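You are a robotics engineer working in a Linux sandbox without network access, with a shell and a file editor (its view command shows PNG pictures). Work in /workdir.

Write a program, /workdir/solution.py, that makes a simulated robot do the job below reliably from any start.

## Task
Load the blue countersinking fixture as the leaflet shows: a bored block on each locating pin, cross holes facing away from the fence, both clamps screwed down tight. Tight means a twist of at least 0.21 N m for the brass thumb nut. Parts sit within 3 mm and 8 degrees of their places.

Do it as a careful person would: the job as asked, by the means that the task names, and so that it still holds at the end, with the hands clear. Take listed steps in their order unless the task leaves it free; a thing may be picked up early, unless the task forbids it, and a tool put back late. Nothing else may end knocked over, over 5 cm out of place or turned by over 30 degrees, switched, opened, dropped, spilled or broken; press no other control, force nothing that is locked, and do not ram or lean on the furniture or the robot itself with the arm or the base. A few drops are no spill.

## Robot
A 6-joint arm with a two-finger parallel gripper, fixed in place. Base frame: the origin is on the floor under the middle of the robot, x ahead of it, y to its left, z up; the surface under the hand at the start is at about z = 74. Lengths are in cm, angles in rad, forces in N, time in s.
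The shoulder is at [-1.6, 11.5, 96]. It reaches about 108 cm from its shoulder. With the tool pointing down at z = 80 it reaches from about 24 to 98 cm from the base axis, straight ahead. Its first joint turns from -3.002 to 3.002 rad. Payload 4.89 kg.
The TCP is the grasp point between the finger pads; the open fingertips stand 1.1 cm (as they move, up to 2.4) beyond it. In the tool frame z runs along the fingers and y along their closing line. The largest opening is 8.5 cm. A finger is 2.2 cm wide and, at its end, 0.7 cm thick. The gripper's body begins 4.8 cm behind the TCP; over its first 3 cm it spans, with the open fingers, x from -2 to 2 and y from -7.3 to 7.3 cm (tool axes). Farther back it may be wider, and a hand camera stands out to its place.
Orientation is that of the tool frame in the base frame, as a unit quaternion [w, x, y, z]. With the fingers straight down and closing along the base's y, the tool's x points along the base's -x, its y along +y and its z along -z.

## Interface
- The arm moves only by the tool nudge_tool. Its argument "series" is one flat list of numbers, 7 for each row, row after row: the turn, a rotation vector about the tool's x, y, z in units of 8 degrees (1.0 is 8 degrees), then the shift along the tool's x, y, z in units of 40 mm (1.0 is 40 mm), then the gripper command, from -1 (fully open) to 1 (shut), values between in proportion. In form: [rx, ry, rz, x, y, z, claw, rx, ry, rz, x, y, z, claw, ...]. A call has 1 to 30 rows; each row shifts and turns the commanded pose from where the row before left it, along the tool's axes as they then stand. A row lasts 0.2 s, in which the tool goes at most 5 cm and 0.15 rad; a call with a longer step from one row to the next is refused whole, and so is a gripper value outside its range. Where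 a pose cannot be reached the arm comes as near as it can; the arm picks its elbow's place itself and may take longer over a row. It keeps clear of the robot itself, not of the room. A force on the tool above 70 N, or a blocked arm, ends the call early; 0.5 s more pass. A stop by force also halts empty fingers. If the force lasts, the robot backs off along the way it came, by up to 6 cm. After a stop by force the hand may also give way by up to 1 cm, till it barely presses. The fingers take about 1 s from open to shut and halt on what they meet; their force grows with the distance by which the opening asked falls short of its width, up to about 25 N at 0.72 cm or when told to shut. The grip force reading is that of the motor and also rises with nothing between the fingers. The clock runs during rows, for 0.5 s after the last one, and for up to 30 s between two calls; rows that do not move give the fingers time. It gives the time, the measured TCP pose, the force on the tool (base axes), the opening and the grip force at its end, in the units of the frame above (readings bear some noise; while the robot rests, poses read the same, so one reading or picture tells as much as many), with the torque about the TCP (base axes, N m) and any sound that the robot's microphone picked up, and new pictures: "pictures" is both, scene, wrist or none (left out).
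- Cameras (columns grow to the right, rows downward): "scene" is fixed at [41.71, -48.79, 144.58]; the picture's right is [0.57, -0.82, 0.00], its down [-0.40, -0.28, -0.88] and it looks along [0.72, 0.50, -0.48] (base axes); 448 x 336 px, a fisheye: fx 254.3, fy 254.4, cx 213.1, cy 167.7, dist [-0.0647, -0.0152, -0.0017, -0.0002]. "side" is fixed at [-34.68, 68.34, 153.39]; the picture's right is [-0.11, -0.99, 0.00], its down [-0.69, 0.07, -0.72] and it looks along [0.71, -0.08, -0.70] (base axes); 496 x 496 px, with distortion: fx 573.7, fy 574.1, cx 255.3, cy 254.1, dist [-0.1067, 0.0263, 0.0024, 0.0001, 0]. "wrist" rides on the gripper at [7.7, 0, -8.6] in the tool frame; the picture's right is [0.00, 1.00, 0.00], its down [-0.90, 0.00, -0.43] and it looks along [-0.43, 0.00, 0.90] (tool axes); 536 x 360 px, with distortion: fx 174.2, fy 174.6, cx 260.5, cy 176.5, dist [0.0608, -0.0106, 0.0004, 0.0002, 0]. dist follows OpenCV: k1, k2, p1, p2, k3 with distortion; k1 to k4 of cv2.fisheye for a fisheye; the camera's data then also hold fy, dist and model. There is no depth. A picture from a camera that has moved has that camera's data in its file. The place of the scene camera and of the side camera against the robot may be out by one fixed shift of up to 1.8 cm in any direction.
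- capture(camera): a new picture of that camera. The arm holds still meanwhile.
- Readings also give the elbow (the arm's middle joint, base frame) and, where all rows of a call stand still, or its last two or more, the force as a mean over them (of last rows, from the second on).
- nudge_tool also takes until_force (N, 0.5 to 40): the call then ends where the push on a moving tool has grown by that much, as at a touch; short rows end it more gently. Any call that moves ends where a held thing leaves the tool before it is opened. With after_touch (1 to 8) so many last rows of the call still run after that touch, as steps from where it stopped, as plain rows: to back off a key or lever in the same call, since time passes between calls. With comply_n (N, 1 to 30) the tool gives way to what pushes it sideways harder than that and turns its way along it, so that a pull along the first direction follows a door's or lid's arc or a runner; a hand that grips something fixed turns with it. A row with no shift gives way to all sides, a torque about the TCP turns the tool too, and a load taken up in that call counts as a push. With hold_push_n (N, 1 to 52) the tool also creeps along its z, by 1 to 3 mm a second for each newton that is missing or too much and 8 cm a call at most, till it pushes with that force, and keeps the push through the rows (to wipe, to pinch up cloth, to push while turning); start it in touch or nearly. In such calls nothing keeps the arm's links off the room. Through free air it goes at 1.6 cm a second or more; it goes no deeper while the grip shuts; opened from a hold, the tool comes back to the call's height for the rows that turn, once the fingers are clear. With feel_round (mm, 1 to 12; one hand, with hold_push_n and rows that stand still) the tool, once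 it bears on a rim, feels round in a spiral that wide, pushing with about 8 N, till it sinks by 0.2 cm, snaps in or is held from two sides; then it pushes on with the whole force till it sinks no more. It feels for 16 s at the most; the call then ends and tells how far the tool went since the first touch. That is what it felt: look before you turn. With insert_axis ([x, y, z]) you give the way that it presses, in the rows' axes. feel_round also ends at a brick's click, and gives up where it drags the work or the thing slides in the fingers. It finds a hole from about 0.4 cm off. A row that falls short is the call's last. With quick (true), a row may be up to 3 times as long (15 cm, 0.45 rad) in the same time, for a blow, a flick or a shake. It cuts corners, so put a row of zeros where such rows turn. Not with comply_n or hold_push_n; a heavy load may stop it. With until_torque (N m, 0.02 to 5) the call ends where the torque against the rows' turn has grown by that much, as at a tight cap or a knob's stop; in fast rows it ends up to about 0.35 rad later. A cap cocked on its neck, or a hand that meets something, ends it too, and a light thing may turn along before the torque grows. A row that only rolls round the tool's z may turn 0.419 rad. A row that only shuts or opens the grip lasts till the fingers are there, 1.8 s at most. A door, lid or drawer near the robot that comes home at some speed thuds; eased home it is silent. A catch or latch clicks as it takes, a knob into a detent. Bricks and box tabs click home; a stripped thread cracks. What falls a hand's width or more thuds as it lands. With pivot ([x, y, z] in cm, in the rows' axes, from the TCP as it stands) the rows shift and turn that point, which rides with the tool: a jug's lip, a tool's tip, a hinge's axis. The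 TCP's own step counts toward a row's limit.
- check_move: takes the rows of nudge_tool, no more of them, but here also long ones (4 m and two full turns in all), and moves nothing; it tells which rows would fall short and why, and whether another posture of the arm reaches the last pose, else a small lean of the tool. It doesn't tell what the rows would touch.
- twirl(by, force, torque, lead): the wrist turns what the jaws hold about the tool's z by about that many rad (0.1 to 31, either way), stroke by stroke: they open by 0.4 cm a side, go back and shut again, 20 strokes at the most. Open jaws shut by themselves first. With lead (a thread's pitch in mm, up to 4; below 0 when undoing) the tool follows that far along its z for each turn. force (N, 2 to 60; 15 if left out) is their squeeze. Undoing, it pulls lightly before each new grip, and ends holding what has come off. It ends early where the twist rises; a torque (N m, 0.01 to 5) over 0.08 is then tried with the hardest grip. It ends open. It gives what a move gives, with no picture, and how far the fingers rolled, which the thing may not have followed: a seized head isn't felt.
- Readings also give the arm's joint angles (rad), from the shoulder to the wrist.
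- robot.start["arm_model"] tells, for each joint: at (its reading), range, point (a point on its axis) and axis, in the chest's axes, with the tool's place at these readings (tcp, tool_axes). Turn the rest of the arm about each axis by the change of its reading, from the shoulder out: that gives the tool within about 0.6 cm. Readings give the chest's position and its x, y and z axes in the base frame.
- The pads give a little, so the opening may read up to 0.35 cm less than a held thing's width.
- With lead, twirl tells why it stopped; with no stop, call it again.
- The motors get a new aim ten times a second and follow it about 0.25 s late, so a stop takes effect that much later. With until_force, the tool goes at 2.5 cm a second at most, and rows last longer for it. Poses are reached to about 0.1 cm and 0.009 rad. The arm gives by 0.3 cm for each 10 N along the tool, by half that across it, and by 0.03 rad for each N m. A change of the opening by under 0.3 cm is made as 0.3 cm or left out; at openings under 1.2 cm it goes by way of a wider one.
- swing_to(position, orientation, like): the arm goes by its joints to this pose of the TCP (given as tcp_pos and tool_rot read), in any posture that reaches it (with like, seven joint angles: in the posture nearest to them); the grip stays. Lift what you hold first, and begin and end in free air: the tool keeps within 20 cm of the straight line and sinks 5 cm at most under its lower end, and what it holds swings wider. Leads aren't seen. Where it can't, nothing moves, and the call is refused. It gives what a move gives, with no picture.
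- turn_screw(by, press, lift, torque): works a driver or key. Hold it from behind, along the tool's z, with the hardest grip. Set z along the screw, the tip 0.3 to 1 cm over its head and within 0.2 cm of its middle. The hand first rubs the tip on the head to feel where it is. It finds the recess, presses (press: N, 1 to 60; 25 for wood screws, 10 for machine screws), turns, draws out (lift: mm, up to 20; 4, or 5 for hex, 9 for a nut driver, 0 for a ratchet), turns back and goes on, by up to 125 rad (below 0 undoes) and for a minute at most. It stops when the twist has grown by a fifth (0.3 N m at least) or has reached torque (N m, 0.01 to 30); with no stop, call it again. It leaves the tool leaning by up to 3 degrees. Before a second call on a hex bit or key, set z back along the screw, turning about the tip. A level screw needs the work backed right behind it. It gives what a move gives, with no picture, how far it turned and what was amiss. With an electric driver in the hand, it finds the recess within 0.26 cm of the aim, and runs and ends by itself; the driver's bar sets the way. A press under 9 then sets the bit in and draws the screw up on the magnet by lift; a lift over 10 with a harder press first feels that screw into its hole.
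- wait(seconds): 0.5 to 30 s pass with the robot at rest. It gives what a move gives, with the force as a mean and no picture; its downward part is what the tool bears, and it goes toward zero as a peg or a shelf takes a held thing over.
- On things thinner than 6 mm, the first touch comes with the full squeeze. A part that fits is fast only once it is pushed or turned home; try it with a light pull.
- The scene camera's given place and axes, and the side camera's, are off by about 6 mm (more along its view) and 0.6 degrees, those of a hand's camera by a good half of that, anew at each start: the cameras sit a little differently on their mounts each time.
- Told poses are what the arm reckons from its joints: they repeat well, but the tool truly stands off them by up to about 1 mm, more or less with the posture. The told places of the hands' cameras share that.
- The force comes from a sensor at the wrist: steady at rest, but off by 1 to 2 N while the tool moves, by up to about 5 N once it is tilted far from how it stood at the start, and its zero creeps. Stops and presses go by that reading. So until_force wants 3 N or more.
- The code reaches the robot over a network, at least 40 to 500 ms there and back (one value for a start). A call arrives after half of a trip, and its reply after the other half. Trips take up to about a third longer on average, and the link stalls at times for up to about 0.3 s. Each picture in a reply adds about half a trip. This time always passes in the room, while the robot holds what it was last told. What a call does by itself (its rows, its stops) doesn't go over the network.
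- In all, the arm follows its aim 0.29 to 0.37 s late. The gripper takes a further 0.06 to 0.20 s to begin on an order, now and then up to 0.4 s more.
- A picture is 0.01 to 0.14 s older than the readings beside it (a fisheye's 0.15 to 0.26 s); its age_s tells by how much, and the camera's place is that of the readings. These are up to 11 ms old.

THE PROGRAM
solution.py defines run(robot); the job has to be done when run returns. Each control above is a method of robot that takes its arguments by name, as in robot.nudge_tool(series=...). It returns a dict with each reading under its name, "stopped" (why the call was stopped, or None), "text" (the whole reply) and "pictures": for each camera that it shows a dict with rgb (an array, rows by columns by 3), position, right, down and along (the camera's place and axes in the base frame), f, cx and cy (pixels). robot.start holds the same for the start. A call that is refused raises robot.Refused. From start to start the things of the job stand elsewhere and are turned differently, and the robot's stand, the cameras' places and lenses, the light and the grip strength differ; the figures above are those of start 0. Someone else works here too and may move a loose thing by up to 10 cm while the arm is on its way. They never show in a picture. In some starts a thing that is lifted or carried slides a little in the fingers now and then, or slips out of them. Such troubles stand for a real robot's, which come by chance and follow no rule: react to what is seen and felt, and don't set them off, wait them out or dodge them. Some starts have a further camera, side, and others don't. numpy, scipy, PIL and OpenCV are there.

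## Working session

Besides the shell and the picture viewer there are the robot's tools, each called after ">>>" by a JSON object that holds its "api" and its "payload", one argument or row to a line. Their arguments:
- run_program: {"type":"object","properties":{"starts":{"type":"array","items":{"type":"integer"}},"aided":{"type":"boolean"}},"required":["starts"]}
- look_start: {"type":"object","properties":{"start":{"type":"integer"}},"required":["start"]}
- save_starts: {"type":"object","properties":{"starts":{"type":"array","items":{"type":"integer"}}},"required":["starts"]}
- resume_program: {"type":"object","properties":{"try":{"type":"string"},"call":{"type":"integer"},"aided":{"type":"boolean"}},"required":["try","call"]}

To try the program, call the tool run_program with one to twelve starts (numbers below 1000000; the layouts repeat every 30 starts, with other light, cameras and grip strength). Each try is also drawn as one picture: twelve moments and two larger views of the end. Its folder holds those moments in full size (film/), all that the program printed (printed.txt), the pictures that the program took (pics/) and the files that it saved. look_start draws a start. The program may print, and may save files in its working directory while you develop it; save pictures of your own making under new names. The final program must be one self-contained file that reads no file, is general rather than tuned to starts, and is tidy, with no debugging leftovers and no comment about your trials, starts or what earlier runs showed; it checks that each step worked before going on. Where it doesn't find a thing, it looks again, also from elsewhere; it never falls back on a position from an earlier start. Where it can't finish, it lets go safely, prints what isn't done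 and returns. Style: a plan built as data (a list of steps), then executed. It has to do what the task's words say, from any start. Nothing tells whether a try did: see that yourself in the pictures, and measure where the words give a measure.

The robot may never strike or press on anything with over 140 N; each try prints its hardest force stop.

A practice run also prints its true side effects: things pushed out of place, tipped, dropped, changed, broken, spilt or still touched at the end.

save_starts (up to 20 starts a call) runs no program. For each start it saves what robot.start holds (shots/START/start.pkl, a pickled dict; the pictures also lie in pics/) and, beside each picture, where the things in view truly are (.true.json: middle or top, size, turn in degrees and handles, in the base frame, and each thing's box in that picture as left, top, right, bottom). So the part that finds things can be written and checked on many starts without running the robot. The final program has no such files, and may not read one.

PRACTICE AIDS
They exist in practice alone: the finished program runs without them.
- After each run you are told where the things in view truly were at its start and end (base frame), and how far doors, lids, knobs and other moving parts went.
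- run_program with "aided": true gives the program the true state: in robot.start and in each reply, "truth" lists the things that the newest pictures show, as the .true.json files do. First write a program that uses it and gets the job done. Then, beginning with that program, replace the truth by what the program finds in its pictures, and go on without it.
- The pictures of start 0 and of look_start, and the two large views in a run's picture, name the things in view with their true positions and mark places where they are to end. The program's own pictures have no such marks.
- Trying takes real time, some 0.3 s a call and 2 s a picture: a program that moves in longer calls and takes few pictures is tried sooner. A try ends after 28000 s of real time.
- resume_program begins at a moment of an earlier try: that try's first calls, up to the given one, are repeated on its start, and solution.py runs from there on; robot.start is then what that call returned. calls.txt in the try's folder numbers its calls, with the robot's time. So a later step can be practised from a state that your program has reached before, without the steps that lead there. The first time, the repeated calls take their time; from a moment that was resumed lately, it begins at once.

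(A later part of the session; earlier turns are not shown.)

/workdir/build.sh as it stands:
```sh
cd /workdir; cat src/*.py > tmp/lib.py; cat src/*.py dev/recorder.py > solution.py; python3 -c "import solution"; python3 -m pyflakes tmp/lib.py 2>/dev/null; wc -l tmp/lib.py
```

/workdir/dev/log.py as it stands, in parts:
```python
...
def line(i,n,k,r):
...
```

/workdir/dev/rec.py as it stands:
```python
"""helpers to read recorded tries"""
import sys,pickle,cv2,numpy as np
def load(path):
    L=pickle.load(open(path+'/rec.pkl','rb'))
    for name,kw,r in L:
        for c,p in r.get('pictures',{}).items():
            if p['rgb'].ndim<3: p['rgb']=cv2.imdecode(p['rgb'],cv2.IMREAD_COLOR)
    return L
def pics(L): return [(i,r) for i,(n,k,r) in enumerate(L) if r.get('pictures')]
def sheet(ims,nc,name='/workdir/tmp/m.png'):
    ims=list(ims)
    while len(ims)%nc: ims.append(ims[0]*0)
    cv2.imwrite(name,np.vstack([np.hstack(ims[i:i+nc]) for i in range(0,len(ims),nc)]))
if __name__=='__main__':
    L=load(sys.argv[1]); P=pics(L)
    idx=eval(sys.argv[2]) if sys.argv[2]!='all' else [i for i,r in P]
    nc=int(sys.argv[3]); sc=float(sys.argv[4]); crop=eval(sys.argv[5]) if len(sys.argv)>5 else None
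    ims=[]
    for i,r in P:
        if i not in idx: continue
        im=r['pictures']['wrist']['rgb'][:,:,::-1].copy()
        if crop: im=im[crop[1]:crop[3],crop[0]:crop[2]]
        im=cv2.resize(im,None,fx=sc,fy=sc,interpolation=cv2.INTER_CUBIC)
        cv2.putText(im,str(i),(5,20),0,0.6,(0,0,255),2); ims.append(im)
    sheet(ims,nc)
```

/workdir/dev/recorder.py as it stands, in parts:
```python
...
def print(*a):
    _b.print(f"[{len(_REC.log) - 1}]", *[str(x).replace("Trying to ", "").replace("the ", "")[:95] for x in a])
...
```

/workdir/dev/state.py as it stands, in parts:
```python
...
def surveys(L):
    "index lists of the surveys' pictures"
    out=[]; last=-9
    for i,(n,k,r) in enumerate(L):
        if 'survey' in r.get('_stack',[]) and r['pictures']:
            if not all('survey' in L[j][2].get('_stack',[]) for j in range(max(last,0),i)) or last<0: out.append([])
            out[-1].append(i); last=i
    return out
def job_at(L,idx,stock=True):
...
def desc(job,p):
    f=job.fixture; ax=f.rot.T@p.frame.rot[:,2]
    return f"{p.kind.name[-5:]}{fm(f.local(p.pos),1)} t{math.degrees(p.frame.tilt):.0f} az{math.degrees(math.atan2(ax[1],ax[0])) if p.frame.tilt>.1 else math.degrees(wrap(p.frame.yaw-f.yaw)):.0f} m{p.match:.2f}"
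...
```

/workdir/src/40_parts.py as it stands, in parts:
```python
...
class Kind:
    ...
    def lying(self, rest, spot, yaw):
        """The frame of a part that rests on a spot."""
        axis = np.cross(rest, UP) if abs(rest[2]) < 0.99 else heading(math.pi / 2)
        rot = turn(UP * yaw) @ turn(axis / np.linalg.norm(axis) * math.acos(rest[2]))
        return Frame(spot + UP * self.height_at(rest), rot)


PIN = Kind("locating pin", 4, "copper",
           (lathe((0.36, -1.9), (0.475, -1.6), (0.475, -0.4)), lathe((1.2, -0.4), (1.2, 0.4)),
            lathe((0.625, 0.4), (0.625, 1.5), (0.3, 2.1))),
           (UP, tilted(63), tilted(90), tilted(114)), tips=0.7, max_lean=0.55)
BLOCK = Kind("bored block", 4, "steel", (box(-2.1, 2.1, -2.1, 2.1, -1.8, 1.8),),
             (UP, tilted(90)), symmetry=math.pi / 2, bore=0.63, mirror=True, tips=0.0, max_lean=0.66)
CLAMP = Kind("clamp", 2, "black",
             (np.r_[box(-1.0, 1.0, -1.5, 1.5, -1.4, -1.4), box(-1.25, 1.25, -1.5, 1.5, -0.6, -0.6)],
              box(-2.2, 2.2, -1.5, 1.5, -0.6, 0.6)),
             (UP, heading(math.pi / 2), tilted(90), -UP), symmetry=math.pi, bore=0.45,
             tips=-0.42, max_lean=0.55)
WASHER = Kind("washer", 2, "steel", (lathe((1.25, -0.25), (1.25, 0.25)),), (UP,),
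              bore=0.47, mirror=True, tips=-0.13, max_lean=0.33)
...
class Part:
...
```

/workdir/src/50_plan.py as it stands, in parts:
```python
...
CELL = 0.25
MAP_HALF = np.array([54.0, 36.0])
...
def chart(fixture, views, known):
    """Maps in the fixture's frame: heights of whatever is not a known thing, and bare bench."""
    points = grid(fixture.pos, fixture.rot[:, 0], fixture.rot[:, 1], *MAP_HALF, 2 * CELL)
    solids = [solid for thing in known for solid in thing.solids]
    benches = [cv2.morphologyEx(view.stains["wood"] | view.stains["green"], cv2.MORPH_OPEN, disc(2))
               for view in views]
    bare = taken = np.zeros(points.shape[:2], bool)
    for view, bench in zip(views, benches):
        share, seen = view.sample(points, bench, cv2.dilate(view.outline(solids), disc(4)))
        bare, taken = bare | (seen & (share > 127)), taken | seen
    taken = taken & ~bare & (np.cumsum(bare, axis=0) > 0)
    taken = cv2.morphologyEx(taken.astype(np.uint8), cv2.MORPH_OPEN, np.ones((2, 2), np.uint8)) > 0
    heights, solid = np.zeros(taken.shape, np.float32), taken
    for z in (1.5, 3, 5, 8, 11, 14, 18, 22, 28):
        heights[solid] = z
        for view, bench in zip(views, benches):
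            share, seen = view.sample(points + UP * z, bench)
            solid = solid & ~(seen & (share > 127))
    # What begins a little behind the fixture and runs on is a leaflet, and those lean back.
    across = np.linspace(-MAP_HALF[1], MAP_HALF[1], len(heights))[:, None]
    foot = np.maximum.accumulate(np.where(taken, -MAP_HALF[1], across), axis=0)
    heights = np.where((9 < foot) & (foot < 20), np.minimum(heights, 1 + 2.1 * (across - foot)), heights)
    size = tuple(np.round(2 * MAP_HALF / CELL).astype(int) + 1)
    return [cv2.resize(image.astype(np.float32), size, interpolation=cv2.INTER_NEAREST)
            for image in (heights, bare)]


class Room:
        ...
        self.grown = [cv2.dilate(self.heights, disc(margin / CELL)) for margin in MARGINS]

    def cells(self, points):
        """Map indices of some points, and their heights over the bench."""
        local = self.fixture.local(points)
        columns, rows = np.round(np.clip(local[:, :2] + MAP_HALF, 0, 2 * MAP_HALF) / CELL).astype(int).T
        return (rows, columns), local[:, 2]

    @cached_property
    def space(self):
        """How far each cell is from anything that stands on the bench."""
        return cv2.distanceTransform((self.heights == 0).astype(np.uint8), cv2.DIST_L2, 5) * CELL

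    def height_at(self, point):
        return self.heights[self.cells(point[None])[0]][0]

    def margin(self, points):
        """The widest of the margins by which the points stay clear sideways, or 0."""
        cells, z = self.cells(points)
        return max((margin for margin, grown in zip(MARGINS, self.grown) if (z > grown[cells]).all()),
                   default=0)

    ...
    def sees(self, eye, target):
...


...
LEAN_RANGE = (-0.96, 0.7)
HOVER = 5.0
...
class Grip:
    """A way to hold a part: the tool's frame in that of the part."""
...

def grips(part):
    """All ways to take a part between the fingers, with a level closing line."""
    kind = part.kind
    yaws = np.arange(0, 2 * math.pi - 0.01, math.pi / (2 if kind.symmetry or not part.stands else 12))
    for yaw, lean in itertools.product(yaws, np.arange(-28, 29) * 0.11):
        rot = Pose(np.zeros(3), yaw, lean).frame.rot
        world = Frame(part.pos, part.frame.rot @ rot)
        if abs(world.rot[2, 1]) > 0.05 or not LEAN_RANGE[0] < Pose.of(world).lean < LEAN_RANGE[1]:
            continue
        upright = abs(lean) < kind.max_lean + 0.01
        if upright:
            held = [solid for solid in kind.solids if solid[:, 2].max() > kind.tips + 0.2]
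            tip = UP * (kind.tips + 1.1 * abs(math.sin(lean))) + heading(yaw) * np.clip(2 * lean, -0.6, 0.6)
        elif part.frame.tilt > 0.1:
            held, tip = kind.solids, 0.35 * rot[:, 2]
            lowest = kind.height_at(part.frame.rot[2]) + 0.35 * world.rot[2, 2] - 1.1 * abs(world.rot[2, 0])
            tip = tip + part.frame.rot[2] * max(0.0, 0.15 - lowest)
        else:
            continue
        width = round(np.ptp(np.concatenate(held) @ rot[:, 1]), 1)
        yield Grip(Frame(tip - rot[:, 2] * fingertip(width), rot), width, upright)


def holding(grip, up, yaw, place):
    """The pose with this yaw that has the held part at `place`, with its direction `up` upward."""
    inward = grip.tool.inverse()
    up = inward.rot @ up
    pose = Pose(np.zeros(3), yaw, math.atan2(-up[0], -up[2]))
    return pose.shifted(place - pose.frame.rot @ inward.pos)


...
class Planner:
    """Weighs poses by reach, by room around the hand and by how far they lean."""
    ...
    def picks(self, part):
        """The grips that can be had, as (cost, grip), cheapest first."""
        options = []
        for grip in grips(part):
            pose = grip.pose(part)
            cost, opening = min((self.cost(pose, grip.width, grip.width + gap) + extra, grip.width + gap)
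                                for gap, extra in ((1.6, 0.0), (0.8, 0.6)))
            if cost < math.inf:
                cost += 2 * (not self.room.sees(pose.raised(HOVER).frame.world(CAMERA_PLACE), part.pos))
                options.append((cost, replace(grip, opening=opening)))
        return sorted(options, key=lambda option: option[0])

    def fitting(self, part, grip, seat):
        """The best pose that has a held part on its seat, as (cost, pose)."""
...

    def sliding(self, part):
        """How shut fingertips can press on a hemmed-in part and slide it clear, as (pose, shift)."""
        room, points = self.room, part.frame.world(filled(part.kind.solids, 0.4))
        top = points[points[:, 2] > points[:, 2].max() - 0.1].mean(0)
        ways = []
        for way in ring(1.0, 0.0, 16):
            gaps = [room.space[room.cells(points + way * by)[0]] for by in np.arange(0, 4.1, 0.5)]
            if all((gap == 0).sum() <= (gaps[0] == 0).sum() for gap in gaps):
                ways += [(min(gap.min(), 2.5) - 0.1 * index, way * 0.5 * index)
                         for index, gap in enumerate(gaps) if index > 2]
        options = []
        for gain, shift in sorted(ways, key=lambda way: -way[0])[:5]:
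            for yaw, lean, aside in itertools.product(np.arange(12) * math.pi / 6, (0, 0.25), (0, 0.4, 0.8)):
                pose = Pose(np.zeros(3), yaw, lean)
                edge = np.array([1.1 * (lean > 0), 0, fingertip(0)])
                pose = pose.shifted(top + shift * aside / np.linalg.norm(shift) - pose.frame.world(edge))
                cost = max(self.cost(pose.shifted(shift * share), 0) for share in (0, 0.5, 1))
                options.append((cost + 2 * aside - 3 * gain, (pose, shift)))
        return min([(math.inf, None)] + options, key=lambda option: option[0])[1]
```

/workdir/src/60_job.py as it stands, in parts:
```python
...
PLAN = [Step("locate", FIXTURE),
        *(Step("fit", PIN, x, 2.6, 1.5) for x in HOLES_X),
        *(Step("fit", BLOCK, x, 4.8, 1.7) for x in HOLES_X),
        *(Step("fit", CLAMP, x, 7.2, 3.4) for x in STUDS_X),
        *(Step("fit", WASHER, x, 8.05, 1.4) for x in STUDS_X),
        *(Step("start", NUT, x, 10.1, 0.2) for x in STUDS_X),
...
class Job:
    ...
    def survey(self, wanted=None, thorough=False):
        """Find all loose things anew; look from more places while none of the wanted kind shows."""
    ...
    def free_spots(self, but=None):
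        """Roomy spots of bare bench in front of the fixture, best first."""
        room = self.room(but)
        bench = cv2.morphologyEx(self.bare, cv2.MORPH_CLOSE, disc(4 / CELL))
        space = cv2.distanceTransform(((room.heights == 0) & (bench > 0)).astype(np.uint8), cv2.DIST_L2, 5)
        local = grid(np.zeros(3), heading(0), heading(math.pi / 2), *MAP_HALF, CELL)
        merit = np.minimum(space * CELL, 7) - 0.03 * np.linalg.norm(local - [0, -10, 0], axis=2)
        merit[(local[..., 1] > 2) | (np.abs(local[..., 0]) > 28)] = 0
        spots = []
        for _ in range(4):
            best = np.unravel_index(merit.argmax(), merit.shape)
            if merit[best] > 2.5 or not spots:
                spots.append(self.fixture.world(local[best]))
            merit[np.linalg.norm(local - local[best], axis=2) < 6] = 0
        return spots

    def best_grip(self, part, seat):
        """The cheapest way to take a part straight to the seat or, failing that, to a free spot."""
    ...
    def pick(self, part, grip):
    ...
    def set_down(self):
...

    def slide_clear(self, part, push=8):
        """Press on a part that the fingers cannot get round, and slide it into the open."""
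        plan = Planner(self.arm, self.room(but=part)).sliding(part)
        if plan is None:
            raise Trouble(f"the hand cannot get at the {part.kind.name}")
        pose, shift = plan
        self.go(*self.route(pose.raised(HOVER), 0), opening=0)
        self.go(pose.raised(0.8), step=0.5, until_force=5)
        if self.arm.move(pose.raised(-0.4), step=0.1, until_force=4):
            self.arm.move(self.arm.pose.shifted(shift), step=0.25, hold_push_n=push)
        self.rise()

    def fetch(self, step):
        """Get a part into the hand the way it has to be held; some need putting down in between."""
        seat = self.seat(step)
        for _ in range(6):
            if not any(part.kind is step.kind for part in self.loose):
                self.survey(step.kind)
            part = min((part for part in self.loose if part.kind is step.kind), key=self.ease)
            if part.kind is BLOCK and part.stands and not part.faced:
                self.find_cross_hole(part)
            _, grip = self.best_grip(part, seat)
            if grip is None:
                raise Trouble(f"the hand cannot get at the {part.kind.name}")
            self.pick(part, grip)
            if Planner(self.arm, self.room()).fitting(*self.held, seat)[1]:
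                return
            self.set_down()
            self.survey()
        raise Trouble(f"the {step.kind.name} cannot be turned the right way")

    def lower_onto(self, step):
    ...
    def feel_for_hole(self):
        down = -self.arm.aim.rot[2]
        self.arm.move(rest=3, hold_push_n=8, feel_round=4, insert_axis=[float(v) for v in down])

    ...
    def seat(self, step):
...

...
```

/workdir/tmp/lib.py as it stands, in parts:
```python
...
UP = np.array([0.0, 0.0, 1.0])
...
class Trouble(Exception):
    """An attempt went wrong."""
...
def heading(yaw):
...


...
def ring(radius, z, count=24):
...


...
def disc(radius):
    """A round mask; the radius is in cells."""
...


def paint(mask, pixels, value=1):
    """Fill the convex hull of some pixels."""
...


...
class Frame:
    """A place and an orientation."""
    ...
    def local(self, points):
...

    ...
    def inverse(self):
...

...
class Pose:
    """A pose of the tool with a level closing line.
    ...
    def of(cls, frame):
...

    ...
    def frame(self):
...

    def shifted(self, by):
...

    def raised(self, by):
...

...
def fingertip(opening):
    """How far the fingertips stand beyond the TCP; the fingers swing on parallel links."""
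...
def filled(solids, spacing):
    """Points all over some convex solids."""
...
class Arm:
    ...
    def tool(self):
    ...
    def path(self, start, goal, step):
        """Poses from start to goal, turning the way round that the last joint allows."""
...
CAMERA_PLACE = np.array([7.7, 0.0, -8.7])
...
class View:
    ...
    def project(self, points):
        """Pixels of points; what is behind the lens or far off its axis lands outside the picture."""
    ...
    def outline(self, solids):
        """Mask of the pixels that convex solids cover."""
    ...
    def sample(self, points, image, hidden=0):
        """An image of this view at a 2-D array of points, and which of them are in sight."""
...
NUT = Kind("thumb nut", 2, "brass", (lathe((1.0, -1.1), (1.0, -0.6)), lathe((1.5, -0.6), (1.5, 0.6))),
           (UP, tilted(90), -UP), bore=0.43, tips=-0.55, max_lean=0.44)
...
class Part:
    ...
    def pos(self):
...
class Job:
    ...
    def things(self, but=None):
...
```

>>> {"api": "run_program", "payload": {
  "starts": [5,12,19,20,26],
  "aided": true
}}

```text
start 5: the program ran to its end; ended at 86 s after 27 calls; force stops 0; side effects: none; picture: runs/014_start5/film.png
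truly, at the start (base frame, cm): locating pin middle [68.6, 48.6, 76.0], turned 39.0 degrees; bored steel block middle [72.3, 54.7, 75.8], turned 169.0 degrees; locating pin middle [85.0, 13.0, 76.0], turned -94.0 degrees; bored steel block middle [83.0, 57.4, 75.8], turned -167.0 degrees; locating pin middle [61.9, 47.6, 76.0], turned -35.0 degrees; bored steel block middle [59.8, 57.6, 75.8], turned 140.0 degrees; locating pin middle [58.2, 40.4, 76.0], turned -95.0 degrees; bored steel block middle [59.3, 30.8, 75.8], turned 12.0 degrees; bridge clamp middle [65.1, 4.7, 75.0], turned -86.0 degrees; thick washer middle [83.6, 20.8, 74.2], turned -31.0 degrees; bridge clamp middle [66.6, 11.9, 75.0], turned -9.0 degrees; thick washer middle [71.7, 31.6, 74.2], turned 139.0 degrees; brass thumb nut middle [98.3, 10.7, 74.8], turned -95.0 degrees; brass thumb nut middle [86.2, 6.7, 74.8], turned -68.0 degrees; locating pin stand middle [65.7, 32.0, 75.0], turned -90.0 degrees
truly, at the end (base frame, cm): locating pin middle [68.6, 48.6, 76.0], turned 39.0 degrees; bored steel block middle [72.3, 54.7, 75.8], turned 169.0 degrees; locating pin middle [85.0, 13.0, 76.0], turned -94.0 degrees; bored steel block middle [83.0, 57.4, 75.8], turned -167.0 degrees; locating pin middle [61.9, 47.6, 76.0], turned -35.0 degrees; bored steel block middle [59.8, 57.6, 75.8], turned 140.0 degrees; locating pin middle [58.2, 40.4, 76.0], turned -95.0 degrees; bored steel block middle [59.3, 30.8, 75.8], turned 12.0 degrees; bridge clamp middle [65.1, 4.7, 75.0], turned -86.0 degrees; thick washer middle [86.1, 20.9, 74.2], turned -31.0 degrees; bridge clamp middle [66.6, 11.9, 75.0], turned -9.0 degrees; thick washer middle [71.7, 31.6, 74.2], turned 139.0 degrees; brass thumb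 nut middle [98.3, 10.7, 74.8], turned -95.0 degrees; brass thumb nut middle [86.2, 6.7, 74.8], turned -68.0 degrees; fixture leaflet middle [101.4, 36.7, 87.3], turned -90.0 degrees; locating pin stand middle [65.7, 32.0, 75.0], turned -90.0 degrees
[25] asher [11.2  5.3  0.2] by [0.  2.5] -> [11.1  7.8  0.2] 0
[25] thumb nut hand cannot get at thumb nut
cpu 10

start 12: the program ran to its end; ended at 112 s after 37 calls; force stops 0; side effects: none; picture: runs/014_start12/film.png
truly, at the start (base frame, cm): locating pin middle [15.3, 97.2, 76.0], turned 57.0 degrees; bored steel block middle [8.8, 73.7, 75.8], turned 73.0 degrees; locating pin middle [24.7, 39.3, 76.0], turned -44.0 degrees; bored steel block middle [0.2, 72.4, 75.8], turned -68.0 degrees; locating pin middle [33.2, 37.6, 76.0], turned 32.0 degrees; bored steel block middle [1.9, 83.0, 75.8], turned -25.0 degrees; locating pin middle [37.1, 66.8, 76.0], turned -160.0 degrees; bored steel block middle [20.7, 86.7, 75.8], turned -10.0 degrees; bridge clamp middle [27.1, 79.1, 75.0], turned -170.0 degrees; thick washer middle [26.2, 45.1, 74.2], turned 54.0 degrees; bridge clamp middle [33.1, 47.0, 75.0], turned -19.0 degrees; thick washer middle [46.0, 60.2, 74.2], turned -2.0 degrees; brass thumb nut middle [40.3, 48.9, 74.8], turned 154.0 degrees; brass thumb nut middle [29.4, 58.5, 74.8], turned 111.0 degrees; steel axle middle [60.6, 16.1, 78.4], turned -45.0 degrees; flanged bush middle [65.5, 23.1, 76.3], turned -45.0 degrees
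truly, at the end (base frame, cm): locating pin middle [15.3, 97.2, 76.0], turned 57.0 degrees; bored steel block middle [8.8, 73.7, 75.8], turned 73.0 degrees; locating pin middle [24.7, 39.3, 76.0], turned -44.0 degrees; bored steel block middle [0.2, 72.4, 75.8], turned -68.0 degrees; locating pin middle [33.2, 37.6, 76.0], turned 32.0 degrees; bored steel block middle [1.9, 83.0, 75.8], turned -25.0 degrees; locating pin middle [37.1, 66.8, 76.0], turned -160.0 degrees; bored steel block middle [21.2, 87.9, 75.8], turned -10.0 degrees; bridge clamp middle [29.2, 80.1, 75.0], turned -170.0 degrees; thick washer middle [26.2, 45.1, 74.2], turned 54.0 degrees; bridge clamp middle [33.1, 47.0, 75.0], turned -19.0 degrees; thick washer middle [46.0, 60.2, 74.2], turned -2.0 degrees; brass thumb nut middle [40.3, 48.9, 74.8], turned 154.0 degrees; brass thumb nut middle [28.6, 56.8, 74.8], turned 111.0 degrees; fixture leaflet middle [43.5, 88.8, 87.3], turned -45.0 degrees; locating pin stand middle [16.8, 62.0, 75.0], turned -45.0 degrees
[25] clamp [-4.8  6.8  1.4] by [1.  2.3] -> [-4.   9.1  1. ] 0
[31] b nut [11.4 -6.   1.1] by [ 0.8 -1.8] -> [12.  -7.8  0.8] 0
[37] block [-14.6   7.7   1.8] by [-0.6  1.4] -> [-15.2   9.    1.8] 0
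cpu 13

start 19: the program ran to its end; ended at 92 s after 31 calls; force stops 0; side effects: none; picture: runs/014_start19/film.png
truly, at the start (base frame, cm): locating pin middle [14.3, 54.0, 76.0], turned -5.0 degrees; bored steel block middle [7.5, 71.7, 75.8], turned -43.0 degrees; locating pin middle [22.5, 68.8, 75.2], turned -52.0 degrees; bored steel block middle [32.5, 75.3, 75.8], turned -162.0 degrees; locating pin middle [45.1, 44.9, 76.0], turned -75.0 degrees; bored steel block middle [21.7, 80.1, 75.8], turned -104.0 degrees; locating pin middle [47.9, 61.4, 76.0], turned -171.0 degrees; bored steel block middle [35.7, 39.9, 75.8], turned 52.0 degrees; bridge clamp middle [68.6, 56.1, 75.0], turned -178.0 degrees; thick washer middle [47.8, 34.0, 74.2], turned -51.0 degrees; bridge clamp middle [56.5, 51.1, 75.0], turned -26.0 degrees; thick washer middle [25.0, 45.0, 74.2], turned -19.0 degrees; brass thumb nut middle [41.4, 33.2, 74.8], turned -162.0 degrees; brass thumb nut middle [53.6, 37.9, 74.8], turned -49.0 degrees
truly, at the end (base frame, cm): locating pin middle [14.3, 54.0, 76.0], turned -5.0 degrees; bored steel block middle [7.5, 71.7, 75.8], turned -43.0 degrees; locating pin middle [22.2, 69.9, 75.2], turned -22.0 degrees; bored steel block middle [33.9, 75.4, 75.8], turned -162.0 degrees; locating pin middle [45.1, 44.9, 76.0], turned -75.0 degrees; bored steel block middle [21.7, 80.1, 75.8], turned -104.0 degrees; locating pin middle [47.9, 61.4, 76.0], turned -171.0 degrees; bored steel block middle [35.7, 39.9, 75.8], turned 52.0 degrees; bridge clamp middle [68.6, 56.1, 75.0], turned -178.0 degrees; thick washer middle [47.8, 34.0, 74.2], turned -51.0 degrees; bridge clamp middle [56.5, 51.1, 75.0], turned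 -26.0 degrees; thick washer middle [25.0, 45.0, 74.2], turned -19.0 degrees; brass thumb nut middle [41.4, 33.2, 74.8], turned -162.0 degrees; brass thumb nut middle [53.6, 37.9, 74.8], turned -49.0 degrees; fixture leaflet middle [48.5, 80.9, 87.3], turned -44.0 degrees; locating pin stand middle [20.3, 59.8, 75.0], turned -58.0 degrees
[25] g pin [-15.7  -3.7   1.3] by [-3.7  1.5] -> [-16.8  -3.    1.2] 114
[31] block [-13.3   8.    1.8] by [1.1 1.1] -> [-12.4   9.1   1.8] 0
cpu 10

start 20: the program ran to its end; ended at 87 s after 25 calls; force stops 0; side effects: none; picture: runs/014_start20/film.png
truly, at the start (base frame, cm): locating pin middle [65.2, 29.4, 76.0], turned -128.0 degrees; bored steel block middle [65.2, 48.1, 75.8], turned -125.0 degrees; locating pin middle [51.0, 25.8, 76.0], turned 111.0 degrees; bored steel block middle [61.4, 15.8, 75.8], turned -21.0 degrees; locating pin middle [60.9, 6.9, 76.0], turned 38.0 degrees; bored steel block middle [53.2, 62.8, 75.8], turned -60.0 degrees; locating pin middle [84.9, 35.0, 76.0], turned 86.0 degrees; bored steel block middle [82.9, 52.4, 75.8], turned -153.0 degrees; bridge clamp middle [84.7, 20.9, 75.0], turned -101.0 degrees; thick washer middle [75.9, 16.6, 74.2], turned -132.0 degrees; bridge clamp middle [85.9, 8.2, 75.0], turned 10.0 degrees; thick washer middle [52.7, 17.4, 74.2], turned 125.0 degrees; brass thumb nut middle [82.3, 27.6, 74.8], turned 24.0 degrees; brass thumb nut middle [50.9, 4.3, 74.8], turned 35.0 degrees; locating pin stand middle [60.7, 32.0, 75.0], turned -90.0 degrees; steel axle middle [59.2, -31.5, 78.4], turned -90.0 degrees
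truly, at the end (base frame, cm): locating pin middle [65.2, 29.4, 76.0], turned -128.0 degrees; bored steel block middle [65.2, 48.1, 75.8], turned -125.0 degrees; locating pin middle [51.0, 25.8, 76.0], turned 111.0 degrees; bored steel block middle [61.4, 15.8, 75.8], turned -21.0 degrees; locating pin middle [60.9, 6.9, 76.0], turned 38.0 degrees; bored steel block middle [53.2, 62.8, 75.8], turned -60.0 degrees; locating pin middle [84.9, 35.0, 76.0], turned 86.0 degrees; bored steel block middle [82.9, 52.4, 75.8], turned -153.0 degrees; bridge clamp middle [84.7, 20.9, 75.0], turned -101.0 degrees; thick washer middle [77.4, 13.5, 74.2], turned -132.0 degrees; bridge clamp middle [85.9, 8.2, 75.0], turned 10.0 degrees; thick washer middle [52.7, 17.4, 74.2], turned 125.0 degrees; brass thumb nut middle [82.3, 27.6, 74.8], turned 24.0 degrees; brass thumb nut middle [50.9, 4.3, 74.8], turned 35.0 degrees; locating pin stand middle [60.7, 32.0, 75.0], turned -90.0 degrees; fixture leaflet middle [98.5, 34.4, 87.3], turned -90.0 degrees
[25] asher [15.4  2.7  0.2] by [3.2 1.3] -> [18.5  4.2  0.2] 0
cpu 11

start 26: the program ran to its end; ended at 112 s after 37 calls; force stops 0; side effects: none; picture: runs/014_start26/film.png
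truly, at the start (base frame, cm): locating pin middle [43.3, 89.3, 76.0], turned -30.0 degrees; bored steel block middle [18.1, 92.5, 75.8], turned -110.0 degrees; locating pin middle [31.2, 74.4, 75.2], turned 129.0 degrees; bored steel block middle [28.2, 87.7, 75.8], turned -141.0 degrees; locating pin middle [38.0, 90.6, 76.0], turned -12.0 degrees; bored steel block middle [23.2, 67.5, 75.8], turned -126.0 degrees; locating pin middle [16.6, 72.6, 76.0], turned 105.0 degrees; bored steel block middle [32.0, 56.1, 75.8], turned -130.0 degrees; bridge clamp middle [51.9, 78.9, 75.0], turned -90.0 degrees; thick washer middle [36.8, 50.5, 74.2], turned 142.0 degrees; bridge clamp middle [53.4, 46.7, 75.0], turned -31.0 degrees; thick washer middle [51.5, 59.8, 74.2], turned -92.0 degrees; brass thumb nut middle [68.8, 62.3, 74.8], turned 75.0 degrees; brass thumb nut middle [56.8, 65.8, 74.8], turned -63.0 degrees; locating pin stand middle [34.4, 65.5, 75.0], turned -45.0 degrees
truly, at the end (base frame, cm): locating pin middle [43.3, 89.3, 76.0], turned -30.0 degrees; bored steel block middle [18.1, 92.5, 75.8], turned -110.0 degrees; locating pin middle [30.8, 74.6, 75.2], turned 118.0 degrees; bored steel block middle [28.2, 87.7, 75.8], turned -141.0 degrees; locating pin middle [38.0, 90.6, 76.0], turned -12.0 degrees; bored steel block middle [23.2, 67.5, 75.8], turned -126.0 degrees; locating pin middle [16.6, 72.6, 76.0], turned 105.0 degrees; bored steel block middle [32.0, 56.1, 75.8], turned -130.0 degrees; bridge clamp middle [51.9, 78.9, 75.0], turned -90.0 degrees; thick washer middle [36.8, 50.5, 74.2], turned 142.0 degrees; bridge clamp middle [53.4, 46.7, 75.0], turned -31.0 degrees; thick washer middle [52.5, 58.8, 74.2], turned -92.0 degrees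; brass thumb nut middle [68.8, 62.3, 74.8], turned 75.0 degrees; brass thumb nut middle [59.7, 65.9, 74.8], turned -62.0 degrees; fixture leaflet middle [61.2, 92.3, 87.3], turned -45.0 degrees; locating pin stand middle [34.4, 65.5, 75.0], turned -45.0 degrees
[25] g pin [-8.5 -8.5  1.3] by [-3.5  0. ] -> [-8.9 -8.7  1.2] 114
[31] asher [16.2 -4.5  0.2] by [ 1.5 -0. ] -> [17.6 -4.5  0.2] 0
[37] b nut [15.6  3.5  1.1] by [2.1 2.1] -> [17.7  5.6  0.8] 0
cpu 13
```

```bash
cd /workdir && cat > tmp/blob.py <<'EOF'
import sys; sys.path[:0]=['/workdir/dev']
from state import *
L=load('/workdir/runs/014_start5'); job=job_at(L,surveys(L)[0][:6]); f=job.fixture
p=max((p for p in job.loose if p.kind is NUT),key=lambda p:p.pos[0]); print(desc(job,p))
ims=[]
for v in job.views[1:4]:
    im=v.rgb.astype(np.uint8)[:,:,::-1].copy(); c=v.project(p.pos).astype(int)
    m=im.copy(); b=cv2.morphologyEx(v.stains['wood']|v.stains['green'],cv2.MORPH_OPEN,disc(2)); m[b>0]=(0,160,0)
    hid=cv2.dilate(v.outline([s for t in job.things() for s in t.solids]),disc(4))|v.hand; m[hid>0]//=3
    for x in (im,m): ims.append(cv2.resize(cv2.getRectSubPix(x,(100,100),tuple(map(float,c))),(240,240),interpolation=cv2.INTER_NEAREST))
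room=job.room(); hm=cv2.applyColorMap(np.clip(np.sqrt(room.heights[::-1])*50,0,255).astype(np.uint8),cv2.COLORMAP_JET)
top=np.hstack(ims); hm=cv2.resize(hm,None,fx=1.3,fy=1.3,interpolation=cv2.INTER_NEAREST)
bot=np.zeros((hm.shape[0],top.shape[1],3),np.uint8); bot[:,:hm.shape[1]]=hm; bot[:360,600:1136]=job.views[2].rgb[:,:,::-1]
cv2.imwrite('/workdir/tmp/m.png',np.vstack([top,bot]))
EOF
python3 tmp/blob.py
```

```text
b nut(21.4 19.9 1.1) t0 az89 m0.71
```

View /workdir/tmp/m.png

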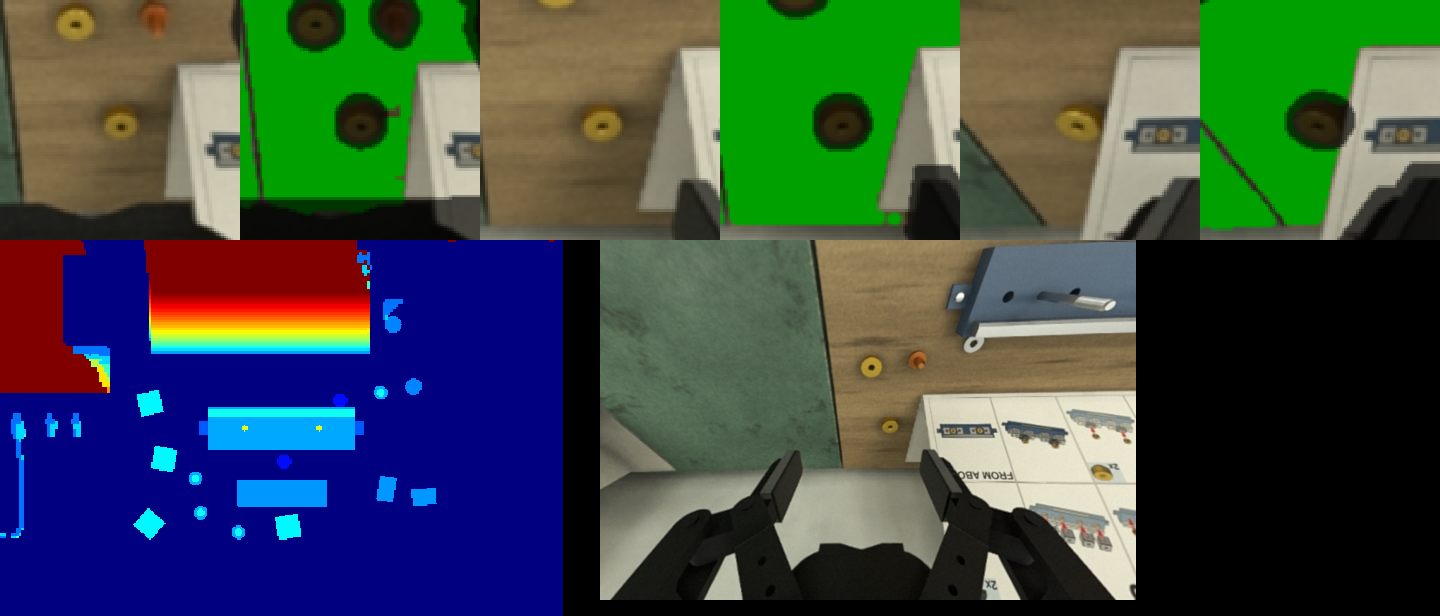

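```bash
cd /workdir && python3 - <<'EOF'
def sub(path, old, new):
    s=open(path).read(); assert s.count(old)==1,(path,old[:60],s.count(old)); open(path,'w').write(s.replace(old,new))
R='src/50_plan.py'
sub(R,'''        share, seen = view.sample(points, bench, cv2.dilate(view.outline(solids), disc(4)))
        bare, taken = bare | (seen & (share > 127)), taken | seen
    taken = taken & ~bare & (np.cumsum(bare, axis=0) > 0)
    taken = cv2.morphologyEx(taken.astype(np.uint8), cv2.MORPH_OPEN, np.ones((2, 2), np.uint8)) > 0
''','''        share, seen = view.sample(points, bench)
        bare = bare | (seen & (share > 127))
        taken = taken | view.sample(points, bench, cv2.dilate(view.outline(solids), disc(4)))[1]
    taken = (taken & ~bare & (np.cumsum(bare, axis=0) > 0)).astype(np.uint8)
    for thing in known[1:]:
        paint(taken, (fixture.local(np.concatenate(thing.solids))[:, :2] + MAP_HALF) / (2 * CELL), 0)
    taken = cv2.morphologyEx(taken, cv2.MORPH_OPEN, np.ones((3, 3), np.uint8)) > 0
''')
s=open(R).read(); a=s.index('def grips(part)'); b=s.index('def holding(')
s=s[:a]+'''def grips(part):
    """All ways to take a part between the fingers, with a level closing line."""
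    kind, up = part.kind, part.frame.rot[2]
    yaws = np.arange(0, 2 * math.pi - 0.01, math.pi / (2 if kind.symmetry or not part.stands else 12))
    for yaw, lean in itertools.product(yaws, np.arange(-28, 29) * 0.11):
        rot = Pose(np.zeros(3), yaw, lean).frame.rot
        world = Frame(part.pos, part.frame.rot @ rot)
        if abs(world.rot[2, 1]) > 0.05 or not LEAN_RANGE[0] < Pose.of(world).lean < LEAN_RANGE[1]:
            continue
        upright, tips = abs(lean) < kind.max_lean + 0.01, []
        if upright:
            tips = [UP * (kind.tips + 1.1 * abs(math.sin(lean))) + heading(yaw) * np.clip(2 * lean, -0.6, 0.6)]
        elif part.frame.tilt > 0.1:
            for along, aside in itertools.product((0, 1.1, -1.1), (0, 0.65, -0.65)):
                tip = UP * along + rot @ [aside, 0, 0.35]
                lowest = kind.height_at(up) + tip @ up - 1.1 * abs(world.rot[2, 0])
                tips.append(tip + up * max(0.0, 0.15 - lowest))
        for tip in tips:
            x, y, z = Frame(tip, rot).local(kind.cloud).T
            pinched, passed = y[(np.abs(x) < 0.9) & (z < -0.15)], y[(np.abs(x) < 1.3) & (z < 0.05)]
            if len(pinched) and np.ptp(passed) - np.ptp(pinched) < 0.15:
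                width = round(np.ptp(passed), 1)
                yield Grip(Frame(tip - rot[:, 2] * fingertip(width), rot), width, upright)


'''+s[b:]
open(R,'w').write(s)
sub(R,'''                cost += 2 * (not self.room.sees(pose.raised(HOVER).frame.world(CAMERA_PLACE), part.pos))
''','''                cost += 2 * (not self.room.sees(pose.raised(HOVER).frame.world(CAMERA_PLACE), part.pos))
                cost += 0 if grip.upright else abs(grip.tool.inverse().pos[0])
''')
s=open(R).read(); a=s.index('    def sliding(')
s=s[:a]+'''    def sliding(self, part):
        """How shut fingertips can press on a hemmed-in part and slide it clear, as (pose, shift).

        What lies on a round side rolls under the fingertips, and soon out from under them.
        """
        room, points = self.room, part.frame.world(part.kind.cloud)
        top = points[points[:, 2] > points[:, 2].max() - 0.1].mean(0)
        rolls = not (part.stands or part.kind.symmetry)
        shifts = []
        for way in ring(1.0, 0.0, 16):
            lengths = np.arange(0, 2.1 if rolls else 4.1, 0.5)
            gaps = [room.space[room.cells(points + way * length)[0]] for length in lengths]
            if all((gap == 0).sum() <= (gaps[0] == 0).sum() for gap in gaps):
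                shifts += [(min(gap.min(), 2.5) - 0.15 * length, way, length)
                           for gap, length in zip(gaps, lengths) if length > 1.6]
        options = [(math.inf, None)]
        for gain, way, length in sorted(shifts, key=lambda shift: -shift[0])[:5]:
            for yaw, lean, aside in itertools.product(np.arange(12) * math.pi / 6, (0, 0.3), (0, 0.4, 0.8)):
                pose, edge = Pose(np.zeros(3), yaw, lean), np.array([1.1 * (lean > 0), 0, fingertip(0)])
                pose = pose.shifted(top + way * aside - pose.frame.world(edge))
                cost = max(self.cost(pose.shifted(way * by), 0) for by in (0, length / 2, length))
                cost += 2 * aside - 3 * gain - 2 * rolls * abs(heading(yaw) @ way)
                options.append((cost, (pose, way * length)))
        return min(options, key=lambda option: option[0])[1]
'''
open(R,'w').write(s)
sub('src/40_parts.py','''    @cached_property
    def radius(self):''','''    @cached_property
    def cloud(self):
        return filled(self.solids, 0.2)

    @cached_property
    def radius(self):''')
J='src/60_job.py'
sub(J,'def slide_clear(self, part, push=8):','def slide_clear(self, part):')
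sub(J,'hold_push_n=push','hold_push_n=8')
sub(J,'''            if grip is None:
                raise Trouble(f"the hand cannot get at the {part.kind.name}")
            self.pick(part, grip)
            if Planner(self.arm, self.room()).fitting(*self.held, seat)[1]:
                return
            self.set_down()
            self.survey()
''','''            if grip is None:
                self.slide_clear(part)
            else:
                self.pick(part, grip)
                if Planner(self.arm, self.room()).fitting(*self.held, seat)[1]:
                    return
                self.set_down()
            self.survey()
''')
sub(J,'''        for _ in range(6):
            if not any''','''        for _ in range(8):
            if not any''')
sub(J,'''        space = cv2.distanceTransform(((room.heights == 0) & (bench > 0)).astype(np.uint8), cv2.DIST_L2, 5)
''','''        space = np.minimum(room.space, CELL * cv2.distanceTransform(bench.astype(np.uint8), cv2.DIST_L2, 5))
''')
sub(J,'np.minimum(space * CELL, 7)','np.minimum(space, 7)')
EOF
sh build.sh; cat > tmp/hard.py <<'EOF'
import sys,time; sys.path[:0]=['/workdir/dev']
from state import *
def gd(g,p): return g and f"w{g.width} o{g.opening:.1f} l{g.pose(p).lean:.2f} x{g.tool.inverse().pos[0]:.1f} up{g.upright}"
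for run,kind in (('013_start14',PIN),('013_start16',PIN),('013_start18',PIN),('014_start19',PIN),('014_start26',PIN),('014_start5',NUT)):
    L=load('/workdir/runs/'+run); job=job_at(L,surveys(L)[-1][:6]); st=next(s for s in PLAN if s.kind is kind)
    for p in job.loose:
        if p.kind is kind and (kind is NUT or not p.stands):
            t=time.time(); c,g=job.best_grip(p,job.seat(st if job.step.kind is not kind else job.step)); sl=Planner(job.arm,job.room(but=p)).sliding(p)
            print(run,desc(job,p),round(c,1),gd(g,p),sl and (sl[1]@job.fixture.rot,round(sl[0].lean,1)),round(time.time()-t,1))
for k in (PIN,BLOCK,CLAMP,WASHER,NUT):
    print(k.name,[(len(G),sorted({float(g.width) for g in G}),sum(g.upright for g in G)) for G in [list(grips(Part(k,k.lying(r,np.zeros(3),0)))) for r in k.rests]])
EOF
python3 tmp/hard.py
```

```text
1542 tmp/lib.py
013_start14 g pin(-6.3 -7.0 1.3) t114 az-11 m0.65 21.8 w1.0 o1.8 l0.34 x1.7 upFalse (array([-2., -0.,  0.]), 0) 0.8
013_start16 g pin(12.3 -5.8 1.3) t114 az124 m0.55 18.7 w1.0 o2.6 l-0.34 x-1.7 upFalse (array([-0.77, -1.84,  0.  ]), 0) 0.7
013_start18 g pin(-4.3 -5.2 1.2) t90 az-173 m0.40 inf None (array([ 0.77, -1.85,  0.  ]), 0) 0.5
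014_start19 g pin(-15.7 -3.7 1.3) t114 az78 m0.56 19.4 w1.0 o2.6 l-0.34 x-1.7 upFalse (array([-2., -0.,  0.]), 0) 0.5
014_start26 g pin(-8.5 -8.5 1.3) t114 az-112 m0.52 18.8 w1.0 o2.6 l0.34 x1.7 upFalse (array([-1.85,  0.77,  0.  ]), 0) 0.7
014_start5 b nut(25.3 8.0 1.1) t0 az88 m0.72 0.3 w3.0 o4.6 l0.00 x0.0 upTrue (array([0., 2., 0.]), 0) 0.5
014_start5 b nut(21.4 19.9 1.1) t0 az89 m0.71 12.4 w3.0 o4.6 l0.33 x0.5 upTrue (array([-0.77, -1.85,  0.  ]), 0.3) 0.3
locating pin [(264, [1.2], np.int64(264)), (171, [1.2, 2.3, 2.4], np.int64(6)), (220, [1.0, 1.2, 2.3, 2.4], np.int64(0)), (206, [1.0, 2.3, 2.4], np.int64(0))]
bored block [(52, [4.2], np.int64(52)), (271, [4.2], np.int64(1))]
clamp [(44, [3.0, 4.4], np.int64(44)), (242, [4.4], np.int64(0)), (261, [3.0], np.int64(0)), (502, [2.4, 2.5, 3.0, 4.4], np.int64(0))]
washer [(168, [2.5], np.int64(168))]
thumb nut [(216, [3.0], np.int64(216)), (230, [2.9, 3.0], np.int64(0)), (2596, [2.0, 2.1, 2.9, 3.0], np.int64(0))]
```

```bash
cd /workdir && python3 - <<'EOF'
def sub(path, old, new):
    s=open(path).read(); assert s.count(old)==1,(path,old[:60],s.count(old)); open(path,'w').write(s.replace(old,new))
sub('src/50_plan.py','''            for along, aside in itertools.product((0, 1.1, -1.1), (0, 0.65, -0.65)):
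''','''            places = itertools.product((0, 1.1, -1.1), (0, 0.65, -0.65))
            for along, aside in places if kind is PIN else [(0, 0)]:
''')
EOF
sh build.sh
```

```text
1543 tmp/lib.py
```

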